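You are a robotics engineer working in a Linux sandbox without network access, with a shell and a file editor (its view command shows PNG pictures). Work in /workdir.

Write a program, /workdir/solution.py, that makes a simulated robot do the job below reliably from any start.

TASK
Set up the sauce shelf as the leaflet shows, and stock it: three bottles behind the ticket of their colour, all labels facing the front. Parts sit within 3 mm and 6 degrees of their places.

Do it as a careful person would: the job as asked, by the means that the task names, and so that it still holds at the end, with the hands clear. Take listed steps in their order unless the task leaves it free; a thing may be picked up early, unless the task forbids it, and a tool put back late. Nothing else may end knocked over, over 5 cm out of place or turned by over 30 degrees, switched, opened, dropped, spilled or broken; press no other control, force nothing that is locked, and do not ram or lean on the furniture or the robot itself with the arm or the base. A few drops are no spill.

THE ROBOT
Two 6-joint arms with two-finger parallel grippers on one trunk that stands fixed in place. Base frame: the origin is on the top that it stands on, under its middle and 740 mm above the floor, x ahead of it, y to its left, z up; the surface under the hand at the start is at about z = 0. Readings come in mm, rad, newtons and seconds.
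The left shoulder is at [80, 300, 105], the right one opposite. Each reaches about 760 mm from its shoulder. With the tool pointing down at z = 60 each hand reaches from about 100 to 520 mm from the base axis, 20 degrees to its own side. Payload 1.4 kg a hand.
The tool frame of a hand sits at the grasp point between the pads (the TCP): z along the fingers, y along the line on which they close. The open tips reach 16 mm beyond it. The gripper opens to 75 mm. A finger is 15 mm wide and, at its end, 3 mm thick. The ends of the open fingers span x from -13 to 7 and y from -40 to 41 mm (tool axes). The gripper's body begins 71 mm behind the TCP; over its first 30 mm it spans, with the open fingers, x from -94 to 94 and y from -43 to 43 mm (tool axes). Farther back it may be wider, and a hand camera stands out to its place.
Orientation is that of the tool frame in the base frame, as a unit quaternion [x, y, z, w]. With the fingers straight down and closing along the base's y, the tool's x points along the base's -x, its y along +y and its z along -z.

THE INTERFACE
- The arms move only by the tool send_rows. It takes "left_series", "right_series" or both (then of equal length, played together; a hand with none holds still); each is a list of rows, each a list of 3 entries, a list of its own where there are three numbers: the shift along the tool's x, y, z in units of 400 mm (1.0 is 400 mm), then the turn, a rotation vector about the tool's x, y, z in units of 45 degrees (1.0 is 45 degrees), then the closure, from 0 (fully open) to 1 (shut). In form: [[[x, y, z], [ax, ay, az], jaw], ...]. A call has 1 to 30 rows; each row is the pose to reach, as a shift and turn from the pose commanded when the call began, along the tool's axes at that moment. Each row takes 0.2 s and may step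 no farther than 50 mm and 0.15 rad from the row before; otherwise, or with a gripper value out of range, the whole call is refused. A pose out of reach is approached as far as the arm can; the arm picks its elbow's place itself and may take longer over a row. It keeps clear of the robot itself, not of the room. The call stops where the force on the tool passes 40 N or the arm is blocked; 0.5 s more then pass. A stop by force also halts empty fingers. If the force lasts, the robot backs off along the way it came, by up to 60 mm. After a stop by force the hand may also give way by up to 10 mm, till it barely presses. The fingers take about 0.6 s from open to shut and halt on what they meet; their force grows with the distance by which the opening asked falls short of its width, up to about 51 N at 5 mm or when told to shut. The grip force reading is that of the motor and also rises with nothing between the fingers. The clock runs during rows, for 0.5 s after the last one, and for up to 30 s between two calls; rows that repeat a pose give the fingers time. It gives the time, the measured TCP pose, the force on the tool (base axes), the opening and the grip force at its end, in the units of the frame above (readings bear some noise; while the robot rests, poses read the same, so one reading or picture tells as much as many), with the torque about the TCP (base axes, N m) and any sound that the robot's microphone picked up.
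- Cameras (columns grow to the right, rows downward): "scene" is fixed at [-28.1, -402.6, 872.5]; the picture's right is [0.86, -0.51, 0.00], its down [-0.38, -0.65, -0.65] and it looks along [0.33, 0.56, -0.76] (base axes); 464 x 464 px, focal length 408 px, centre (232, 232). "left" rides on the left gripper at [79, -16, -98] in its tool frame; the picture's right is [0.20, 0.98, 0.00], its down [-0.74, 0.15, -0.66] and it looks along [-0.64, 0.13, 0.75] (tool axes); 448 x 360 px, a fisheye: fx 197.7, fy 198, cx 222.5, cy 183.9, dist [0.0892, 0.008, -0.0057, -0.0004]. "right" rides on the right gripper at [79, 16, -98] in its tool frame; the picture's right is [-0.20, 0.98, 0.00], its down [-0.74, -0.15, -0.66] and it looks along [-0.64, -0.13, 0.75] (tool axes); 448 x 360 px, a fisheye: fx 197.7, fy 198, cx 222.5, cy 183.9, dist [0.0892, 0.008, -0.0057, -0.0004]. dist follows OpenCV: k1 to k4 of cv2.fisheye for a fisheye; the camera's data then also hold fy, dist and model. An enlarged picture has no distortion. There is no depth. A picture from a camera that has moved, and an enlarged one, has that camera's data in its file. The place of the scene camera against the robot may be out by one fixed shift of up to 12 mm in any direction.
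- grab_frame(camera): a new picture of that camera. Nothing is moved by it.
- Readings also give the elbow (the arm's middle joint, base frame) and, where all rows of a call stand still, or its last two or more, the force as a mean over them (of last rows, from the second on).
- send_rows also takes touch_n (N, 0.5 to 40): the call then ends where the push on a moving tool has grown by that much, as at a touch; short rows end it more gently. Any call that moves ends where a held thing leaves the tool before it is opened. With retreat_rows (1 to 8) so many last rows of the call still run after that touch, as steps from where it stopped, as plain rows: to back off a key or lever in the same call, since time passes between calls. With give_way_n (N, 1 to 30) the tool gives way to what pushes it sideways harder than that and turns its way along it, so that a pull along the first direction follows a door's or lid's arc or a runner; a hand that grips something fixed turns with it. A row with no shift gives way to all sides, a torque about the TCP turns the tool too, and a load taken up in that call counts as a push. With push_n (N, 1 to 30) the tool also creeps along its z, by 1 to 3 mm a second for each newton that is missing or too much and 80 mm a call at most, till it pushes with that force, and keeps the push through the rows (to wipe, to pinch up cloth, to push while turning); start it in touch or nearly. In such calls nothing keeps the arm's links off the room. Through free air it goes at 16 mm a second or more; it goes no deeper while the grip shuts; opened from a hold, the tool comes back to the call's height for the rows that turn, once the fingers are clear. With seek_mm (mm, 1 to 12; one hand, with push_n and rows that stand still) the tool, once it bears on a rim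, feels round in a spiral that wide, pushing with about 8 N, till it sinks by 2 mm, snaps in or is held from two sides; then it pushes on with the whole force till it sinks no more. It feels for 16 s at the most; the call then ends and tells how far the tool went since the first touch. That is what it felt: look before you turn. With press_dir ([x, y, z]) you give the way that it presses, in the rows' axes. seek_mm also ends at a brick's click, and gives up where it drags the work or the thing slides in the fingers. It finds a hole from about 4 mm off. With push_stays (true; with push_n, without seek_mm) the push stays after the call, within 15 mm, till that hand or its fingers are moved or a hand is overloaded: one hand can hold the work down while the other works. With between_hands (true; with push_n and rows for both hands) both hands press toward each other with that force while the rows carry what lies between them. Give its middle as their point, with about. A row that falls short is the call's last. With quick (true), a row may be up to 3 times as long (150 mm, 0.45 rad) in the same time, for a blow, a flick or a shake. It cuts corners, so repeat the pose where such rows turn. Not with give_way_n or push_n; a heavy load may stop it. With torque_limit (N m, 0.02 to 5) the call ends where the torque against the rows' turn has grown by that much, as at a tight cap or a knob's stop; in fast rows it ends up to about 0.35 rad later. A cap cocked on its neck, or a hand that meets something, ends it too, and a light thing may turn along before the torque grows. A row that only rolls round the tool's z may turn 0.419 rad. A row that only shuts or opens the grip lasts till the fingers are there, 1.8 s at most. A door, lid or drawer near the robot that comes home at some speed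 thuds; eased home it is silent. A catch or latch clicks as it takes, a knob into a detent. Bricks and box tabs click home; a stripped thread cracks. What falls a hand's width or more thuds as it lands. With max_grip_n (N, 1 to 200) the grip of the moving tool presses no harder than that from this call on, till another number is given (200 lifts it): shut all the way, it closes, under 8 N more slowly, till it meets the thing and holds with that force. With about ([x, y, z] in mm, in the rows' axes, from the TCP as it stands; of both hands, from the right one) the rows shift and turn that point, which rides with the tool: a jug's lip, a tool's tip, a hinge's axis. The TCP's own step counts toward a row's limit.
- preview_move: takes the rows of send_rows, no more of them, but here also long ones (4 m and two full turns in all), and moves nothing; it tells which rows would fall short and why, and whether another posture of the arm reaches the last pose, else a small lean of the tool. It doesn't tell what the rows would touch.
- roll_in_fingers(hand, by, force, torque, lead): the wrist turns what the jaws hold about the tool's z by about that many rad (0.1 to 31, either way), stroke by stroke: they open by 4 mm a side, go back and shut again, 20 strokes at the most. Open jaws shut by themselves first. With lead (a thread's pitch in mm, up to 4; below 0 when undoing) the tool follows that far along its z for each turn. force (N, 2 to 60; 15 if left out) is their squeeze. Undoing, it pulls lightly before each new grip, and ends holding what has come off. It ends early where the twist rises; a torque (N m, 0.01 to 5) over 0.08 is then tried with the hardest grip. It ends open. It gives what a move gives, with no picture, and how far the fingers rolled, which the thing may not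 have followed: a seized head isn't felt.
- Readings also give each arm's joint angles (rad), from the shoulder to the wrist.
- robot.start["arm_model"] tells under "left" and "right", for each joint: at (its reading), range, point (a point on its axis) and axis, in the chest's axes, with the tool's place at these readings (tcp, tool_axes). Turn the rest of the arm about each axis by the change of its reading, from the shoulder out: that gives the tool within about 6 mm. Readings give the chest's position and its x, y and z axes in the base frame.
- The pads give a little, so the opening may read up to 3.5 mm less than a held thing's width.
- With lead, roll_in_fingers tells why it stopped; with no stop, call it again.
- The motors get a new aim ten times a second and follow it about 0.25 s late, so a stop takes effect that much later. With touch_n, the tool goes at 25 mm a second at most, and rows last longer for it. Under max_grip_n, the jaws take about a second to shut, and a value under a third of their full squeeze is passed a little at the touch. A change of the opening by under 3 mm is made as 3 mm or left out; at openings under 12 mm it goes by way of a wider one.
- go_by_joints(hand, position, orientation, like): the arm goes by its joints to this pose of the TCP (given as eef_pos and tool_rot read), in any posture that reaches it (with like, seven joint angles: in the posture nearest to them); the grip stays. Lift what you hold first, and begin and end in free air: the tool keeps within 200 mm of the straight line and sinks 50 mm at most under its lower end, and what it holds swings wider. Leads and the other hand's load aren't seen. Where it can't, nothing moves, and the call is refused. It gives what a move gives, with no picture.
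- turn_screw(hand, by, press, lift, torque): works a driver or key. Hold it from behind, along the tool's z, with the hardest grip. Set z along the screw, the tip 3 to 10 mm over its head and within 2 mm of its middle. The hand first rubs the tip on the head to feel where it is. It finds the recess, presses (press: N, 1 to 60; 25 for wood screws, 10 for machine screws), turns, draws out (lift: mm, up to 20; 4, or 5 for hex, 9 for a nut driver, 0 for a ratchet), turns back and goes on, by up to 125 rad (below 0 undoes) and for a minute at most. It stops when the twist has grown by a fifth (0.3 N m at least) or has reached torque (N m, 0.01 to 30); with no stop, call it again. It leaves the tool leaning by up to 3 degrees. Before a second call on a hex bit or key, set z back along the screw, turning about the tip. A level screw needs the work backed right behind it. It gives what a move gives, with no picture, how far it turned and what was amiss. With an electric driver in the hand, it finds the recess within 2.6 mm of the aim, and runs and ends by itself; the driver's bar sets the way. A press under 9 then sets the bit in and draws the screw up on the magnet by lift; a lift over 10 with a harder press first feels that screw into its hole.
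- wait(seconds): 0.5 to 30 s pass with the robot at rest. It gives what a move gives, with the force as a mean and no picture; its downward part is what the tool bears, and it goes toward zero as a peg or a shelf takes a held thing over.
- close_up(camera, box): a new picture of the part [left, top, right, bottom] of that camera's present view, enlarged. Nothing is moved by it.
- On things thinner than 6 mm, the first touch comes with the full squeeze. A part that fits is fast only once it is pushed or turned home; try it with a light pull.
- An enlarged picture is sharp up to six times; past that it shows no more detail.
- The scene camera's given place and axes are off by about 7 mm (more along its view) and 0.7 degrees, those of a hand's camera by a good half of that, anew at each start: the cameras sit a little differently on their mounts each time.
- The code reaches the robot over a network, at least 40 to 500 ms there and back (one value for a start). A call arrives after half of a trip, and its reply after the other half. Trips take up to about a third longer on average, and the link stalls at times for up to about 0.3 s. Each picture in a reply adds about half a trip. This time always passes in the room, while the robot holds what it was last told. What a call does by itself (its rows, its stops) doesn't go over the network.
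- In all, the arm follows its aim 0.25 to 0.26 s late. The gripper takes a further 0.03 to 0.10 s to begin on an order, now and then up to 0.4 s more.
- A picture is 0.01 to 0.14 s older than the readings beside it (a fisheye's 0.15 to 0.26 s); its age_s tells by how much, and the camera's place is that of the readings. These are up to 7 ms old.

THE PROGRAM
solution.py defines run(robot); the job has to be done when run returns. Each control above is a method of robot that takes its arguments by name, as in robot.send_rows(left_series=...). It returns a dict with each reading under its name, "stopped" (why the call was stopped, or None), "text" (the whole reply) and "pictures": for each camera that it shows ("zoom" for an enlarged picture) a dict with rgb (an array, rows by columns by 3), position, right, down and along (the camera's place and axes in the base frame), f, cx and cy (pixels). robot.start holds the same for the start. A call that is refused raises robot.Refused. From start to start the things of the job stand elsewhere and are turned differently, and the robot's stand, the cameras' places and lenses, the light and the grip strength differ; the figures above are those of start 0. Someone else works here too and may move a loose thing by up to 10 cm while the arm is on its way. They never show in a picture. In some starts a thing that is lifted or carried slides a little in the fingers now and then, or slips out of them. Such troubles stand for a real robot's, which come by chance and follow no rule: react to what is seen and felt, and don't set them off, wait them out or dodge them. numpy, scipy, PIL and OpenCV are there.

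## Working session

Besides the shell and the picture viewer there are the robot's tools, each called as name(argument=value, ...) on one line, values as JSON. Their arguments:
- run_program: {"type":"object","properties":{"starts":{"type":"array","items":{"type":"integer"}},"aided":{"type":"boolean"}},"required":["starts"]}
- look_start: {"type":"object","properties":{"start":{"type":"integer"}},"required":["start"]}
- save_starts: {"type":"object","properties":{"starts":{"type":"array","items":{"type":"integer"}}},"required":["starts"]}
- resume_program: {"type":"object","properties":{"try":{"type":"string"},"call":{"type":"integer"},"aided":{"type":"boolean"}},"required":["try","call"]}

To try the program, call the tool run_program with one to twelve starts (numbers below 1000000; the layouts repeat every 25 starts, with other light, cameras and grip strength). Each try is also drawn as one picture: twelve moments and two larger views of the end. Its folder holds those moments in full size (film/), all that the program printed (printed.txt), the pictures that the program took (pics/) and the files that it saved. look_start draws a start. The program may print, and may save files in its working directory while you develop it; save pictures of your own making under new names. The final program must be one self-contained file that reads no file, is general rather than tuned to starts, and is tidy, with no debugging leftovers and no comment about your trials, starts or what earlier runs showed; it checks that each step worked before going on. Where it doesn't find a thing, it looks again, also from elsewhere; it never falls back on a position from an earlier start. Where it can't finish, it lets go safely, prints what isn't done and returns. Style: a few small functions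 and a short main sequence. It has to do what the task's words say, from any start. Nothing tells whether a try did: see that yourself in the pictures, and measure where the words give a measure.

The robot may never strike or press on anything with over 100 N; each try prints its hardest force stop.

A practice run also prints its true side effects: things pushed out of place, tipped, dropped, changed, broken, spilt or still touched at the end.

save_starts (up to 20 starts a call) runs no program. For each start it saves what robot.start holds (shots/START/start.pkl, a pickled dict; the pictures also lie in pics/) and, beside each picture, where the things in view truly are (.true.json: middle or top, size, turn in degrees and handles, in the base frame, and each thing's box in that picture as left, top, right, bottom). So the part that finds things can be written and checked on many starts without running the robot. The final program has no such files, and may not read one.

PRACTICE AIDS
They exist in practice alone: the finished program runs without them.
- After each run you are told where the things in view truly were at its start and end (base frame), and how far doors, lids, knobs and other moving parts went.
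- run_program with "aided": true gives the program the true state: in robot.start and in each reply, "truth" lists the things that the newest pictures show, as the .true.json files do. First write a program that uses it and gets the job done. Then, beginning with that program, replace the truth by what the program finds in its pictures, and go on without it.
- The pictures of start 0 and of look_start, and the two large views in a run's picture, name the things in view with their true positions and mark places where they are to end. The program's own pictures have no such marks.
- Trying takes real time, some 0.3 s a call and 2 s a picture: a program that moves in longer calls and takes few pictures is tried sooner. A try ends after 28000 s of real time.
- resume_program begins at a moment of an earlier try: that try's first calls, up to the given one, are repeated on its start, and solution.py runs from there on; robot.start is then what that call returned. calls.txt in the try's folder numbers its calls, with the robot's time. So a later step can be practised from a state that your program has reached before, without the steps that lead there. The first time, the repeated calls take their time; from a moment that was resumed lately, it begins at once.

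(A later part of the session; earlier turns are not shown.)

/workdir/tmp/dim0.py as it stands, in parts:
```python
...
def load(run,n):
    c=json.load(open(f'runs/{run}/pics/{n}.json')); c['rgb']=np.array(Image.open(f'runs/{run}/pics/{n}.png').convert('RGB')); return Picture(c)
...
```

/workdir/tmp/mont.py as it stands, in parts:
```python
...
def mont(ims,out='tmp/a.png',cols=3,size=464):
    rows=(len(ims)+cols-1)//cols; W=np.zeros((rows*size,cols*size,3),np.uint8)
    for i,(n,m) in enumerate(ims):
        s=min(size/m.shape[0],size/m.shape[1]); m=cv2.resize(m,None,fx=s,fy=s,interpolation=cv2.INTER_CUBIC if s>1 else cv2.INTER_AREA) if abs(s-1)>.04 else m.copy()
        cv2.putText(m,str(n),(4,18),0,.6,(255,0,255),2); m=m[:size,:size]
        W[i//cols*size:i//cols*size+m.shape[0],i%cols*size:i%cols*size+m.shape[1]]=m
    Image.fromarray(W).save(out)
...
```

View /workdir/tmp/a.png

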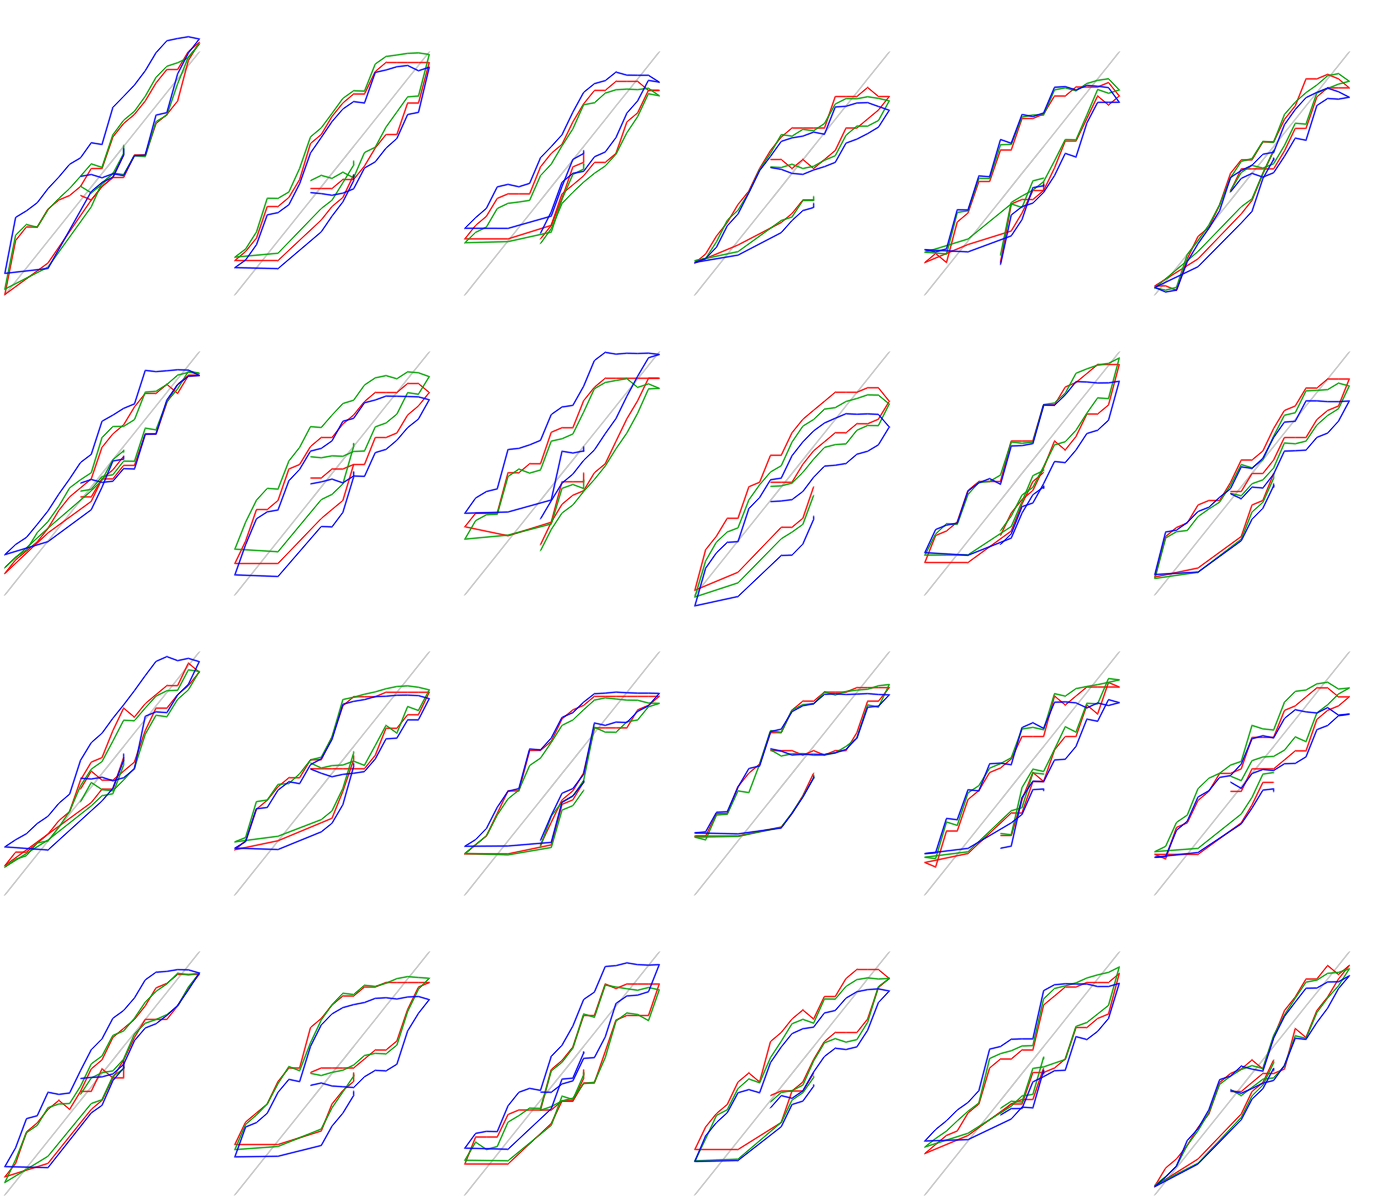

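```bash
cd /workdir && ls -la . src tmp runs && cat src/geo.py
```

```text
.:
total 40
drwxr-xr-x  8 agent agent 4096 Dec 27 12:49 .
drwxr-xr-x 22 root  root  4096 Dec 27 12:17 ..
drwxr-xr-x  2 agent agent 4096 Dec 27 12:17 pics
drwxr-xr-x 16 agent agent 4096 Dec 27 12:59 runs
drwxr-xr-x 27 agent agent 4096 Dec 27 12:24 shots
-rw-r--r--  1 agent agent  897 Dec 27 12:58 solution.py
drwxr-xr-x  3 agent agent 4096 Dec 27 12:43 src
drwxr-xr-x  3 agent agent 4096 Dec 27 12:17 start0
drwxr-xr-x  2 agent agent 4096 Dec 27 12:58 tmp

runs:
total 64
drwxr-xr-x 16 agent agent 4096 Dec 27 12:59 .
drwxr-xr-x  8 agent agent 4096 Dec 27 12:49 ..
drwxr-xr-x  3 agent agent 4096 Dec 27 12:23 002_start1
drwxr-xr-x  4 agent agent 4096 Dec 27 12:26 004_start10
drwxr-xr-x  4 agent agent 4096 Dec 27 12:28 005_start0
drwxr-xr-x  4 agent agent 4096 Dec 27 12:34 006_start0
drwxr-xr-x  4 agent agent 4096 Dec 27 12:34 006_start25
drwxr-xr-x  4 agent agent 4096 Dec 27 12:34 006_start50
drwxr-xr-x  4 agent agent 4096 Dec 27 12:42 007_start0
drwxr-xr-x  4 agent agent 4096 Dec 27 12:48 008_start0
drwxr-xr-x  4 agent agent 4096 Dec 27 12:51 009_start0
drwxr-xr-x  4 agent agent 4096 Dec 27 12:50 009_start1
drwxr-xr-x  4 agent agent 4096 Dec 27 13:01 010_start1
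drwxr-xr-x  4 agent agent 4096 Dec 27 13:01 010_start13
drwxr-xr-x  4 agent agent 4096 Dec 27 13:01 010_start50
drwxr-xr-x  4 agent agent 4096 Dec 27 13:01 010_start9

src:
total 32
drwxr-xr-x 3 agent agent 4096 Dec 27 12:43 .
drwxr-xr-x 8 agent agent 4096 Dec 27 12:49 ..
drwxr-xr-x 2 agent agent 4096 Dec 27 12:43 __pycache__
-rw-r--r-- 1 agent agent 2975 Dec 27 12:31 arm0.py
-rw-r--r-- 1 agent agent 1291 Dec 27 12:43 exp0.py
-rw-r--r-- 1 agent agent 4046 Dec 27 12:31 geo.py
-rw-r--r-- 1 agent agent 4606 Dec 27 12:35 vis0.py

tmp:
total 64312
drwxr-xr-x 2 agent agent     4096 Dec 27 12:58 .
drwxr-xr-x 8 agent agent     4096 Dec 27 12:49 ..
-rw-r--r-- 1 agent agent   422869 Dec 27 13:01 a.png
-rw-r--r-- 1 agent agent    28763 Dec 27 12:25 all.txt
-rw-r--r-- 1 agent agent  2223826 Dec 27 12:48 b.png
-rw-r--r-- 1 agent agent 54321787 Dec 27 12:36 cal.pkl
-rw-r--r-- 1 agent agent      955 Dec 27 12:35 cal1.py
-rw-r--r-- 1 agent agent     1778 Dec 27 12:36 cal2.py
-rw-r--r-- 1 agent agent      930 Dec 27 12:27 deck0.py
-rw-r--r-- 1 agent agent     1879 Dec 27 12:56 dim0.py
-rw-r--r-- 1 agent agent     2001 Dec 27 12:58 fric.py
-rw-r--r-- 1 agent agent     1287 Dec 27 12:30 kin0.py
-rw-r--r-- 1 agent agent      815 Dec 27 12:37 mont.py
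-rw-r--r-- 1 agent agent      657 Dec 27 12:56 plan0.py
-rw-r--r-- 1 agent agent      729 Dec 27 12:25 sheet.py
-rw-r--r-- 1 agent agent  3090458 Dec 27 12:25 sheet0.png
-rw-r--r-- 1 agent agent  3041618 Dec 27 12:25 sheet1.png
-rw-r--r-- 1 agent agent  2661835 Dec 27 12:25 sheet2.png
import numpy as np
from scipy.spatial.transform import Rotation

rad = np.radians


def turn(axis, angle):
    """Rotation matrices about base axis 0, 1 or 2; the angle may be an array."""
    angle = np.asarray(angle, float)
    out = np.zeros(angle.shape + (3, 3))
    i, j = (axis + 1) % 3, (axis + 2) % 3
    out[..., axis, axis] = 1
    out[..., i, i] = out[..., j, j] = np.cos(angle)
    out[..., j, i] = np.sin(angle)
    out[..., i, j] = -np.sin(angle)
    return out


def pose(p=(0, 0, 0), R=np.eye(3)):
    p, R = np.asarray(p, float), np.asarray(R, float)
    T = np.zeros(np.broadcast_shapes(p.shape[:-1], R.shape[:-2]) + (4, 4))
    T[..., :3, :3], T[..., :3, 3], T[..., 3, 3] = R, p, 1
    return T


def flat(x, y, yaw, z=0.0):
    return pose((x, y, z), turn(2, yaw))


def inv(T):
    Rt = np.swapaxes(T[..., :3, :3], -1, -2)
    return pose(-(Rt @ T[..., :3, 3:])[..., 0], Rt)


def carry(T, points):
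    return np.asarray(points, float) @ np.swapaxes(T[..., :3, :3], -1, -2) + T[..., None, :3, 3]


def at(T, point):
    return T[..., :3, :3] @ np.asarray(point, float) + T[..., :3, 3]


def twist(x):
    return pose(x[:3], Rotation.from_rotvec(x[3:6]).as_matrix())


def untwist(T):
    return np.r_[T[:3, 3], Rotation.from_matrix(T[:3, :3]).as_rotvec()]


def yaw_of(T):
    return np.arctan2(T[..., 1, 0], T[..., 0, 0])


def wrap(angle):
    return (angle + np.pi) % (2 * np.pi) - np.pi


DOWN = np.diag([-1.0, 1.0, -1.0])
BASE = {"left": np.array([60.0, 300.0, 0.0]), "right": np.array([60.0, -300.0, 0.0])}
SHOULDER = np.array([20.0, 0.0, 105.0])
UPPER, FORE, WRIST = 264.0, np.array([245.0, 0.0, 60.0]), 74.0
TCP_FROM_WRIST = np.array([44.0, 0.0, 166.3])
LOW = np.array([-2.58, -1.535, 0.035, -1.535, -1.535, -2.059])
HIGH = np.array([2.58, 2.059, 3.054, 1.535, 1.535, 2.059])


def joints_of(side, read):
    s = -1 if side == "left" else 1
    return np.array([s * read[0], read[1], read[3], read[4], s * (np.pi / 2 - read[5]), -s * read[6]])


def joints_to(side, q):
    s = -1 if side == "left" else 1
    return [s * q[0], q[1], 0.0, q[2], q[3], np.pi / 2 - s * q[4], -s * q[5]]


def chain(side, q):
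    """Tool pose and the points of shoulder, elbow, wrist pitch and wrist centre."""
    q = np.asarray(q, float)
    pan = turn(2, q[..., 0])
    pitch = pan @ turn(1, q[..., 1] + q[..., 2] + q[..., 3] - np.pi)
    shoulder = BASE[side] + pan @ SHOULDER
    elbow = shoulder + (pan @ turn(1, q[..., 1]))[..., 2] * UPPER
    fore = elbow + pan @ turn(1, q[..., 1] + q[..., 2] - np.pi / 2) @ FORE
    wrist = fore - pitch[..., 2] * WRIST
    R = pitch @ turn(0, q[..., 4]) @ turn(2, q[..., 5]) @ DOWN
    return pose(wrist + R @ TCP_FROM_WRIST, R), np.stack([shoulder, elbow, fore, wrist], -2)


def fk(side, q):
    return chain(side, q)[0]


def ik(side, T):
    """Joint angles for tool poses, and how far (rad) they stay from the arm's limits."""
    R = T[..., :3, :3]
    w = T[..., :3, 3] - R @ TCP_FROM_WRIST - BASE[side]
    pan = np.arctan2(w[..., 1], w[..., 0])
    M = turn(2, -pan) @ R @ DOWN
    pitch = np.arctan2(M[..., 0, 2], M[..., 2, 2])
    yaw = -np.arcsin(np.clip(M[..., 1, 2], -1, 1))
    roll = np.arctan2(M[..., 1, 0], M[..., 1, 1])
    r = np.hypot(w[..., 0], w[..., 1]) - SHOULDER[0] + WRIST * np.sin(pitch)
    z = w[..., 2] - SHOULDER[2] + WRIST * np.cos(pitch)
    fore = np.linalg.norm(FORE)
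    c = (r * r + z * z - UPPER ** 2 - fore ** 2) / (2 * UPPER * fore)
    bend = np.arccos(np.clip(c, -1, 1))
    lift = np.arctan2(r, z) - np.arctan2(fore * np.sin(bend), UPPER + fore * np.cos(bend))
    elbow = bend + np.arctan2(FORE[2], FORE[0])
    q = np.stack([pan, lift, elbow, pitch + np.pi - lift - elbow, yaw, roll], -1)
    margin = np.minimum(q - LOW, HIGH - q).min(-1)
    return q, np.minimum(margin, np.where(c < 1, 0.5 * (bend - 0.3), 0.85 - c))


def tool_axes(heading, lean=0.0, side_lean=0.0):
    """Fingers down, leaning ahead along the heading; the camera is behind them."""
    return turn(2, heading) @ turn(1, -np.asarray(lean, float)) @ turn(0, side_lean) @ DOWN
```

```bash
cd /workdir && cat src/arm0.py src/vis0.py src/exp0.py tmp/mont.py
```

```text
from geo import *
import pickle
LOG=[]
class Arm:
    def __init__(s,robot,side):
        s.robot,s.side=robot,side
        s.take(robot.start); s.jaw=0.
        s.cmd=s.read.copy(); s.synced=False
    def take(s,r):
        s.r=r
        s.read=pose(r[s.side+'_eef_pos'],Rotation.from_quat(r[s.side+'_tool_rot']).as_matrix())
        s.q=joints_of(s.side,r[s.side+'_joint angles']); s.gap=r[s.side+'_finger_gap']; s.force=np.array(r[s.side+'_wrist_force'])
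    def jump(s,T):
        q,m=ik(s.side,T)
        assert m>0,(q,m)
        r=s.robot.go_by_joints(hand=s.side,position=T[:3,3].tolist(),orientation=Rotation.from_matrix(T[:3,:3]).as_quat().tolist(),like=[float(x) for x in joints_to(s.side,q)])
        s.cmd=T.copy(); s.take(r); s.log('jump'); return r
    def log(s,tag,**k):
        LOG.append(dict(tag=tag,side=s.side,cmd=s.cmd.copy(),read=s.read.copy(),q=s.q.copy(),r={a:b for a,b in s.r.items()},**k))
    def rows(s,poses,jaw=None,**kw):
        if jaw is not None: s.jaw=jaw
        for i in range(0,len(poses),30):
            ch=poses[i:i+30]; rows=[]
            for T in ch:
                x=untwist(inv(s.cmd)@T); rows.append([(x[:3]/400).tolist(),(x[3:]/(np.pi/4)).tolist(),float(s.jaw)])
            r=s.robot.send_rows(**{s.side+'_series':rows},**kw); s.cmd=ch[-1].copy(); s.take(r); s.log('rows')
            if r['stopped'] or 'out of reach' in r['text']: print('STOP',r['stopped'],r['text'].split('\n')[-2:])
        return r
    def line(s,T,step=30,ang=.12,hold=0,**kw):
        x=untwist(inv(s.cmd)@T); n=int(max(1,np.ceil(np.linalg.norm(x[:3])/step),np.ceil(np.linalg.norm(x[3:])/ang)))
        return s.rows([s.cmd@twist(x*(i+1)/n) for i in range(n)]+[T]*hold,**kw)
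    def goj(s,T,**kw):
        q0,_=ik(s.side,s.cmd); q1,m=ik(s.side,T); assert m>0,(q1,m)
        n=int(max(1,np.ceil(np.abs(q1-q0).sum()/.1)))
        P=fk(s.side,q0+np.outer(np.arange(1,n+1)/n,q1-q0))
        k=1
        while True:
            idx=sorted(set(list(range(n-1,-1,-(k+1))))); Q=[s.cmd]+[P[i] for i in idx]
            st=np.array([untwist(inv(a)@b) for a,b in zip(Q,Q[1:])])
            if k>3 or np.linalg.norm(st[:,:3],axis=1).max()>45 or np.linalg.norm(st[:,3:],axis=1).max()>.14: break
            k+=1
        idx=sorted(set(list(range(n-1,-1,-k))))
        Q=[P[i] for i in idx]; out=[]; prev=s.cmd
        for T2 in Q:
            x=untwist(inv(prev)@T2); m=int(max(1,np.ceil(np.linalg.norm(x[:3])/48),np.ceil(np.linalg.norm(x[3:])/.145)))
            out+=[prev@twist(x*(i+1)/m) for i in range(m)]; prev=T2
        return s.rows(out,**kw)
    def grip(s,gap,**kw): return s.rows([s.cmd],jaw=1-gap/75,**kw)
    def snap(s,box=None,cam=None,tag=''):
        cam=cam or s.side
        r=s.robot.grab_frame(camera=cam) if box is None else s.robot.close_up(camera=cam,box=[int(b) for b in box])
        p=list(r['pictures'].values())[0]; s.log('pic',pic=p,cam=cam,name=tag,truth=r.get('truth')); return p
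def save(): pickle.dump(LOG,open('log.pkl','wb'))
from geo import *
import cv2
from scipy.ndimage import map_coordinates

class Picture:
    def __init__(s,d,T=None):
        s.rgb=d['rgb']; s.f=np.array([d['f'],d.get('fy',d['f'])]); s.c=np.array([d['cx'],d['cy']]); s.dist=d.get('dist')
        R=Rotation.from_matrix(np.array([d['right'],d['down'],d['along']]).T).as_matrix()
        s.given=pose(d['position'],R); s.T=s.given if T is None else T
        s.grey=s.rgb.astype(np.float32).mean(2)
        s.off=0.5
    def pix(s,P):
        P=np.asarray(P,float)
        if s.dist is None:
            return P[...,:2]/np.maximum(P[...,2:],1e-3)*s.f+s.c-s.off
        r=np.hypot(P[...,0],P[...,1])+1e-9; t=np.minimum(np.arctan2(r,P[...,2]),1.5)
        return P[...,:2]*(t*np.polyval([*s.dist[::-1],1],t*t)/r)[...,None]*s.f+s.c-s.off
    def see(s,P): return s.pix(carry(inv(s.T),np.reshape(P,(-1,3)))).reshape(np.shape(P)[:-1]+(2,))
    def ray(s,uv):
        m=(np.asarray(uv,float)+s.off-s.c)/s.f
        if s.dist is None: d=np.concatenate([m,np.ones_like(m[...,:1])],-1)
        else:
            td=np.linalg.norm(m,axis=-1,keepdims=True)+1e-9; t=td.copy()
            for _ in range(12): t=td/np.polyval([*s.dist[::-1],1],t*t)
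            d=np.concatenate([m/td*np.sin(t),np.cos(t)],-1)
        return d/np.linalg.norm(d,axis=-1,keepdims=True)
    def plane(s,T,x,y,img=None):
        X,Y=np.meshgrid(x,y); uv=s.see(at(T,[0,0,0])+X[...,None]*T[:3,0]+Y[...,None]*T[:3,1]).astype(np.float32)
        return cv2.remap(s.rgb if img is None else img,uv[...,0],uv[...,1],cv2.INTER_LINEAR)

SLOTS=[(x,y,4,15) for x in(-96,-32,32,96) for y in(57.5,-42.5)]+[(x,88.7,33,6) for x in(-64,64)]+[(x,-73,17,4) for x in(-64,64)]+[(x,-92.3,25,4) for x in(-64,0,64)]
def rect_edges(x,y,w,h,z,step,sign=1,m=.9):
    out=[]
    for d,n,l,o in(((1,0),(0,1),w,h),((1,0),(0,-1),w,h),((0,1),(1,0),h,w),((0,1),(-1,0),h,w)):
        k=max(1,int((l-2*m)/step))
        for t in ((np.arange(k)+.5)/k-.5)*(l-2*m):
            out.append([x+d[0]*t+n[0]*o/2,y+d[1]*t+n[1]*o/2,z,d[0],d[1],0,sign*n[0],sign*n[1],0])
    return out
def deck_edges(slots=SLOTS):
    E=[];ids=[]
    for i,s in enumerate(slots): e=rect_edges(*s,36,2.); E+=e; ids+=[i]*len(e)
    e=rect_edges(0,0,220,205,36,6,-1,3); E+=e; ids+=[99]*len(e)
    return np.array(E,float),np.array(ids)
def find_edges(pic,C,E,w):
    P=carry(C,E[:,:3]); uv=pic.pix(P); t=pic.pix(P+E[:,3:6]@C[:3,:3].T*.1)-uv; b=pic.pix(P+E[:,6:9]@C[:3,:3].T*.1)-uv
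    t/=np.linalg.norm(t,axis=1,keepdims=True)+1e-9; n=np.c_[-t[:,1],t[:,0]]; n*=np.sign((n*b).sum(1))[:,None]
    s=np.arange(-w-1.5,w+1.51,.25); q=uv[:,None]+s[None,:,None]*n[:,None]
    prof=map_coordinates(pic.grey,[q[...,1],q[...,0]],order=1,cval=np.nan)
    g=prof[:,8:]-prof[:,:-8]; ss=s[4:-4]
    ok=np.isfinite(g).all(1)&(P[:,2]>10); g=np.nan_to_num(g)
    k=np.argmax(g[:,2:-2]*np.exp(-.5*(ss[2:-2]/(1.5*w))**2),1)+2; i=np.arange(len(k))
    a,b_,c=g[i,k-2],g[i,k],g[i,k+2]
    d=ss[k]+.5*np.clip(.5*(a-c)/np.minimum(a-2*b_+c,-1e-6),-1,1)
    ok&=(b_>25)&(k>2)&(k<len(ss)-3)
    return uv+d[:,None]*n,n,ok
def fit(pic,C,E,ws=(5,3,2,2)):
    bias=0
    for w in ws:
        m,n,ok=find_edges(pic,C,E,w)
        if ok.sum()<30: return None
        for it in range(4):
            res=lambda C:((pic.pix(carry(C,E[ok,:3]))-m[ok])*n[ok]).sum(1)
            r=res(C); J=np.array([(res(C@twist(np.eye(6)[i]*h))-r)/h for i,h in enumerate([.01]*3+[1e-4]*3)]+[np.ones(len(r))]).T
            r=r+bias; wt=1/(1+(r/(w*.15))**2)
            H=J.T@(J*wt[:,None]); x=-np.linalg.solve(H+np.eye(7)*1e-6,J.T@(wt*r)); C=C@twist(x); bias+=x[6]
    full=np.full(len(E),np.nan); full[ok]=r
    return C,dict(n=ok.sum(),rms=np.sqrt((wt*r*r).sum()/wt.sum()),bias=bias,inl=(np.abs(r)<.5).sum(),H=H,m=m,nn=n,ok=ok,r=full)
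def coarse(pic,D,span=8):
    g=np.arange(-160,160.1,1.)
    im=pic.plane(D@pose((0,0,36)),g,g,pic.grey)
    cl=cv2.morphologyEx(im,cv2.MORPH_CLOSE,np.ones((13,13)))
    th=np.clip(cl-im,0,90)*(cl>110); th=cv2.GaussianBlur(th.astype(np.float32),(0,0),2.5)
    best=(-1e9,)
    for a in rad(np.arange(-span,span+1,2)):
      for sc in(.93,1,1.07):
        t=np.zeros((250,250),np.float32); R=turn(2,a)[:2,:2]*sc
        for x,y,w,h in SLOTS:
            cv2.fillConvexPoly(t,np.int32(((np.array([[-w,-h],[w,-h],[w,h],[-w,h]])/2+[x,y])@R.T+125)*16),1,shift=4)
        t=cv2.GaussianBlur(t,(0,0),2); t-=cv2.GaussianBlur(t,(0,0),8)
        r=cv2.matchTemplate(th,t,cv2.TM_CCORR); _,v,_,l=cv2.minMaxLoc(r)
        if v>best[0]: best=(v,a,sc,l)
    v,a,sc,l=best
    D2=D@flat(l[0]+125-160,l[1]+125-160,a); p=at(D2,[0,0,36]); c=pic.T[:3,3]
    return pose((c+(p-c)/sc)-p)@D2
from arm0 import *
from vis0 import *
OFF=rad(np.array([-1.28,-0.46,0.39,-1.14,2.08,-0.51]))
CAMS={s:pose([78.8,k*16.25,-97.95],Rotation.from_matrix(np.array([[-k*20.26,97.92,0],[-73.85,-k*15.3,-65.66],[-64.3,-k*13.3,75.42]]).T/100).as_matrix()) for s,k in(('left',-1),('right',1))}
def C(T):
    q,m=ik('left',T); assert m>0,(np.round(q,2),m); return fk('left',q-OFF)
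def servo(L,T,n=3):
    qt=ik('left',C(T))[0]
    for i in range(n):
        e=qt-L.q; qc=qt+np.where(np.abs(e)>.002,np.sign(e)*np.array([.006,.008,.009,.011,.008,.009]),ik('left',L.cmd)[0]-qt)
        L.rows([fk('left',qc)])
def view(side,p,d,dist):
    H,Le,S=np.meshgrid(np.arange(-3.1,3.1,.05),np.arange(-.3,2.4,.05),np.arange(-1.2,1.21,.1))
    R=tool_axes(H.ravel(),Le.ravel(),S.ravel()); v=R@np.array([-.2,0,.98]); d=np.array(d,float)/np.linalg.norm(d)
    T=pose(p-v*dist-R@CAMS[side][:3,3],R); q,m=ik(side,T); P=chain(side,q)[1]
    sc=np.where((m>.08)&(T[:,2,3]>150)&(P[:,3,2]>180)&(P[:,2,2]>180),v@d-.02*np.abs(q[:,4])-.02*np.abs(q[:,5]),-9); k=sc.argmax(); print('view',v[k]@d,q[k].round(2)); return T[k]
def zoomat(A,p,half,tag):
    g=Picture(A.snap()); uv=g.see(np.array(p,float)); h=half*198/np.linalg.norm(p-g.T[:3,3])
    A.snap([max(0,uv[0]-h),max(0,uv[1]-h),min(448,uv[0]+h),min(360,uv[1]+h)],tag=tag)
import sys,pickle,numpy as np,cv2
from PIL import Image
def mont(ims,out='tmp/a.png',cols=3,size=464):
    rows=(len(ims)+cols-1)//cols; W=np.zeros((rows*size,cols*size,3),np.uint8)
    for i,(n,m) in enumerate(ims):
        s=min(size/m.shape[0],size/m.shape[1]); m=cv2.resize(m,None,fx=s,fy=s,interpolation=cv2.INTER_CUBIC if s>1 else cv2.INTER_AREA) if abs(s-1)>.04 else m.copy()
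        cv2.putText(m,str(n),(4,18),0,.6,(255,0,255),2); m=m[:size,:size]
        W[i//cols*size:i//cols*size+m.shape[0],i%cols*size:i%cols*size+m.shape[1]]=m
    Image.fromarray(W).save(out)
if __name__=='__main__':
    L=[l for l in pickle.load(open(sys.argv[1]+'/log.pkl','rb')) if l['tag']=='pic']
    print([l['name'] for l in L])
    mont([(l['name'],l['pic']['rgb']) for l in L if any(k in l['name'] for k in sys.argv[2:])])
```

View /workdir/tmp/sheet0.png

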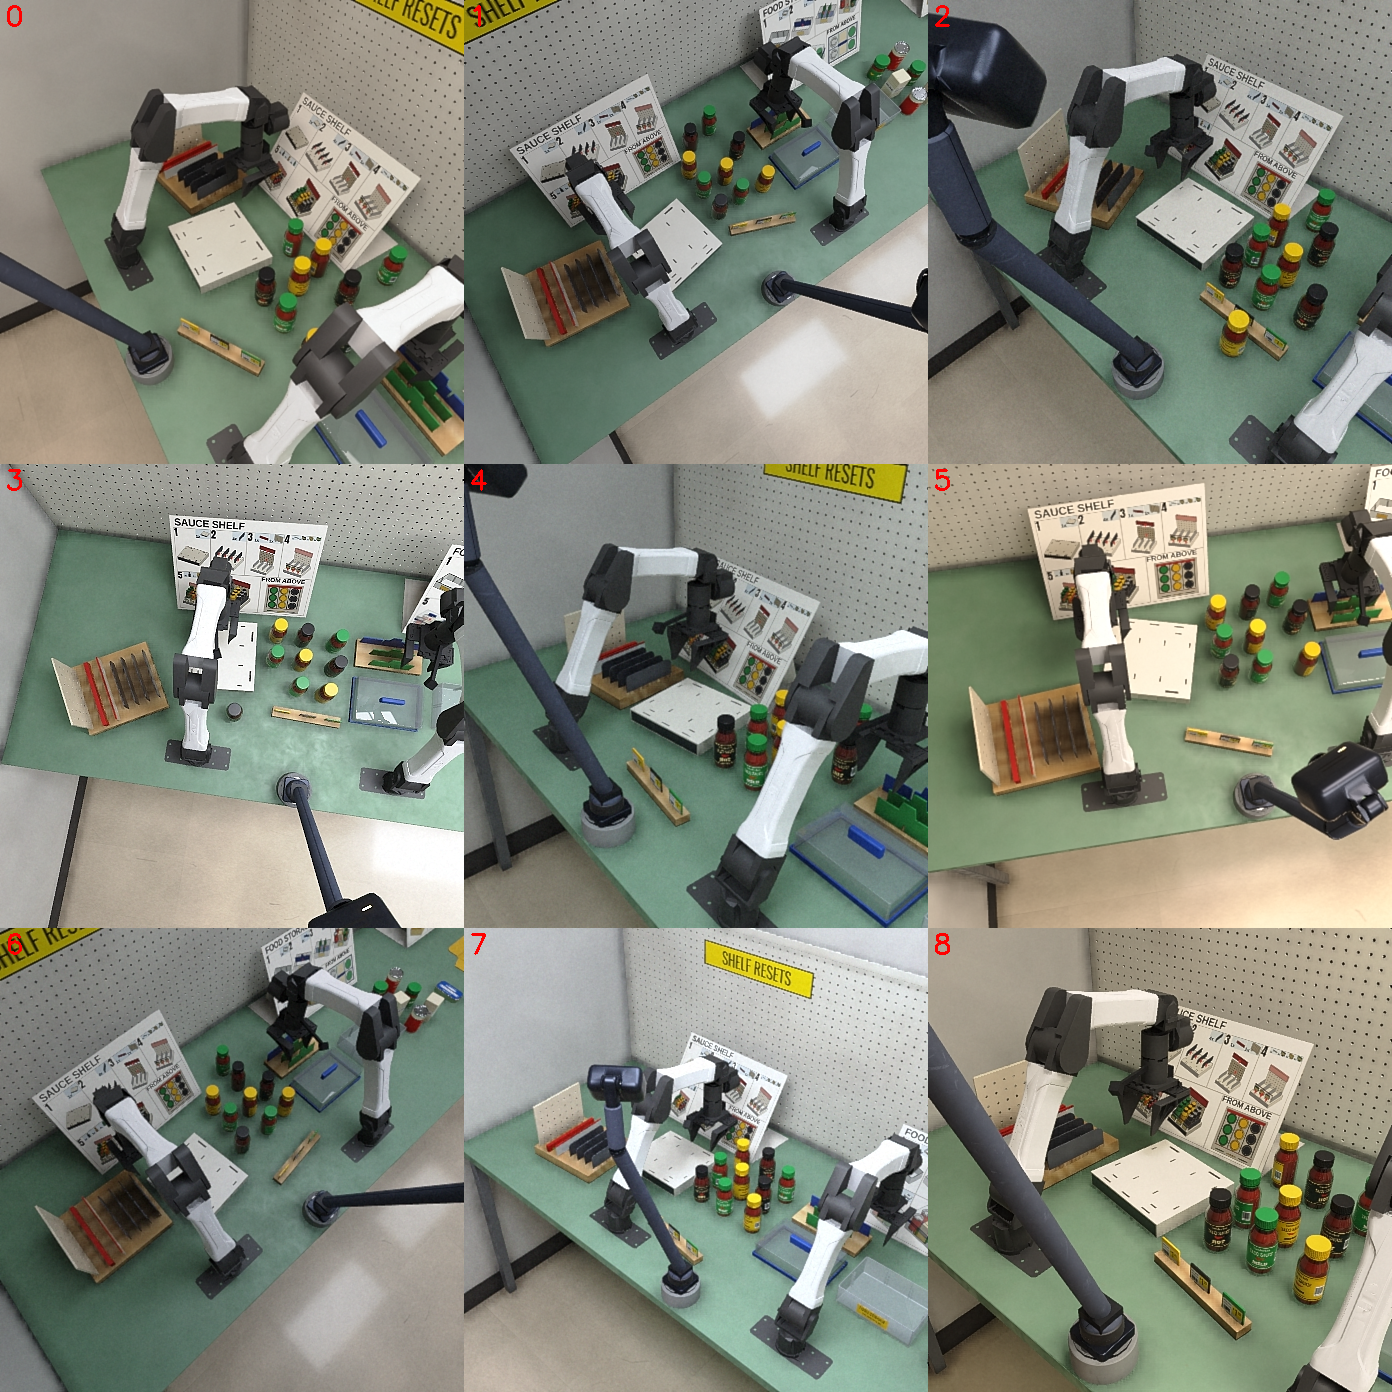

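```bash
cd /workdir && ls runs/004_start10 runs/004_start10/pics runs/007_start0 runs/010_start1 runs/010_start1/film; cat shots/0/pics/000_scene.true.json | head -c 2500; echo; cat solution.py
```

```text
runs/004_start10:
calls.txt
film
film.png
pics
printed.txt
solution.py

runs/004_start10/pics:
000_left.json
000_left.png
000_right.json
000_right.png
000_scene.json
000_scene.png
001_zoom.json
001_zoom.png
002_zoom.json
002_zoom.png
003_zoom.json
003_zoom.png
004_zoom.json
004_zoom.png
005_zoom.json
005_zoom.png
006_zoom.json
006_zoom.png
007_zoom.json
007_zoom.png
008_zoom.json
008_zoom.png
009_zoom.json
009_zoom.png

runs/007_start0:
calls.txt
film
film.png
log.pkl
pics
printed.txt
solution.py

runs/010_start1:
calls.txt
film
film.png
log.pkl
pics
printed.txt
solution.py

runs/010_start1/film:
00_0s.png
01_6s.png
02_23s.png
03_30s.png
04_41s.png
05_46s.png
06_57s.png
07_62s.png
08_72s.png
09_78s.png
10_89s.png
11_90s.png
{"time_s": 0.0, "things": [{"name": "shelf deck", "centre": [288.0, 204.0, 18.0], "size": [220.0, 205.0, 36.0], "yaw": -94.0, "tilt": 0, "foot_top_z": [0.0, 36.0], "box": [168, 203, 273, 294]}, {"name": "lane divider", "centre": [387.0, 381.0, 48.0], "size": [152.0, 3.0, 58.0], "yaw": 7.0, "tilt": 0, "foot_top_z": [19.0, 77.0], "box": [197, 171, 238, 201]}, {"name": "lane divider", "centre": [382.0, 414.0, 48.0], "size": [152.0, 3.0, 58.0], "yaw": 7.0, "tilt": 0, "foot_top_z": [19.0, 77.0], "box": [190, 165, 226, 195]}, {"name": "lane divider", "centre": [378.0, 448.0, 48.0], "size": [152.0, 3.0, 58.0], "yaw": 7.0, "tilt": 0, "foot_top_z": [19.0, 77.0], "box": [184, 158, 224, 188]}, {"name": "lane divider", "centre": [373.0, 482.0, 48.0], "size": [152.0, 3.0, 58.0], "yaw": 7.0, "tilt": 0, "foot_top_z": [19.0, 77.0], "box": [177, 152, 218, 182]}, {"name":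 "front fence", "centre": [369.0, 516.0, 45.0], "size": [200.0, 4.0, 52.0], "yaw": 7.0, "tilt": 0, "foot_top_z": [19.0, 71.0], "box": [164, 144, 218, 179]}, {"name": "back board", "centre": [358.0, 601.0, 94.0], "size": [194.0, 5.0, 174.0], "yaw": 7.0, "tilt": 0, "foot_top_z": [7.0, 181.0], "box": [171, 124, 202, 156]}, {"name": "header sign", "centre": [364.0, 557.0, 30.0], "size": [204.0, 12.0, 50.0], "yaw": 7.0, "tilt": 0, "foot_top_z": [5.0, 55.0], "box": [159, 141, 212, 174]}, {"name": "price ticket", "centre": [186.0, -116.0, 30.0], "size": [48.0, 3.0, 46.0], "yaw": -60.0, "tilt": 0, "foot_top_z": [7.0, 53.0], "box": [241, 350, 261, 367]}, {"name": "mild sauce bottle", "centre": [305.0, -75.0, 59.0], "size": [50.0, 50.0, 118.0], "yaw": -55.0, "tilt": 0, "foot_top_z": [0.0, 118.0], "box": [273, 293, 298, 335]}, {"name": "mild sauce bottle", "centre": [452.0, 94.0, 59.0], "size": [50.0, 50.0, 118.0], "yaw": -144.0, "tilt": 0, "foot_top_z": [0.0, 118.0], "box": [282, 218, 304, 259]}, {"name": "mild sauce bottle", "centre": [607.0, -103.0, 59.0], "size": [50.0, 50.0, 118.0], "yaw": -105.0, "tilt": 0, "foot_top_z": [0.0, 118.0], "box": [376, 246, 408, 287]}, {"name": "price ticket", "centre": [108.0, 19.0, 30.0], "size": [48.0, 3.0, 46.0], "yaw": -60.0, "tilt": 0, "foot_top_z": [7.0, 53.0], "box": [180, 318, 200, 335]}, {"name": "medium sauce bottle", "centre": [305.0, -174.0, 59.0], "size": [50.0, 50.0, 118.0], "yaw": -146.0, "tilt": 0, "foot_top_z": [0.0, 118.0], "box": [300, 328, 318, 348]}, {"name": "medium sauce bottle", "centre": [392.0, -12.0, 59.0], "size": [50.0, 50.0, 118.0], "yaw": -13.0, "tilt"
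import sys; sys.path.insert(0,'/workdir/src')
from exp0 import *
def run(robot):
  try:
    L=Arm(robot,'left'); d=[t for t in robot.start['truth'] if t['name']=='shelf deck'][0]; c=np.array(d['centre']); L.log('truth',deck=d)
    pan=np.arctan2(c[1]-300,c[0]-60)
    L.jump(pose((0,0,40))@L.read@pose((0,0,0),turn(1,-.15)))
    L.goj(pose(L.cmd[:3,3]+[0,0,80],tool_axes(L.q[0],rad(40))))
    L.goj(pose((c[0],c[1],230),tool_axes(pan,rad(40))))
    for h,le in[(0,15),(-1.3,15),(1.3,15),(-.7,35),(.7,35),(1.3,-10),(0,15)]:
        R=tool_axes(pan+h,rad(le)); T=pose((c[0],c[1],140),R)
        if ik('left',T)[1]>.03: L.goj(T); L.snap(tag='cal')
    q0=ik('left',L.cmd)[0]
    for k in list(range(1,13))+list(range(11,-7,-1))+[-2,2,3,4,5]:
        L.rows([fk('left',q0+k*.003)]); L.snap(tag='loop')
    for k in range(2):
        L.take(robot.wait(seconds=4)); L.snap(tag='loop')
  finally: save()
```

```bash
cd /workdir && python3 -c "
import sys; sys.path.insert(0,'tmp')
from mont import *
ims=[(i,np.array(Image.open(f'runs/004_start10/pics/00{i}_zoom.png').convert('RGB'))) for i in range(1,10)]
mont(ims,'tmp/a.png')
"; python3 tmp/mont.py runs/007_start0 zzzz 2>/dev/null | head -1;  python3 -c "
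import pickle
for r in ['007_start0','008_start0','009_start0']:
    print(r,[l['name'] for l in pickle.load(open('/workdir/runs/'+r+'/log.pkl','rb')) if l['tag']=='pic'])
"
```

```text
['grip1_75', 'own', 'grip1_20', 'own', 'grip0_75', 'own', 'grip0_20', 'own', 'div_over', 'div_at', 'div_held', 'div_up', 'div_upz', 'div_show', 'div_own', 'fence_over', 'fence_at', 'fence_held', 'fence_up', 'fence_upz', 'fence_show', 'fence_own', 'head_over', 'head_at', 'head_held', 'head_up', 'head_upz', 'head_show', 'head_own', 'head_show2']
007_start0 ['grip1_75', 'own', 'grip1_20', 'own', 'grip0_75', 'own', 'grip0_20', 'own', 'div_over', 'div_at', 'div_held', 'div_up', 'div_upz', 'div_show', 'div_own', 'fence_over', 'fence_at', 'fence_held', 'fence_up', 'fence_upz', 'fence_show', 'fence_own', 'head_over', 'head_at', 'head_held', 'head_up', 'head_upz', 'head_show', 'head_own', 'head_show2']
008_start0 ['', 'div_all', '', 'div_tab', '', 'div_under', '', 'div_under2', '', 'back_all', '', 'back_tab', '', 'head_all', '', 'head_tab', '', 'head_under', '', 'head_under2', '', 'fence_all', '', 'fence_tab', '', 'tick_all', '', 'tick_tab']
009_start0 ['g_over', 'g_at', 'g_held', 'g_up', 'g_upz', 'k_over', 'k_at', 'k_held', 'k_up', 'k_upz', '', 'side00', '', 'side01', '', 'side10', '', 'side11', '', 'side20', '', 'side21']
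```

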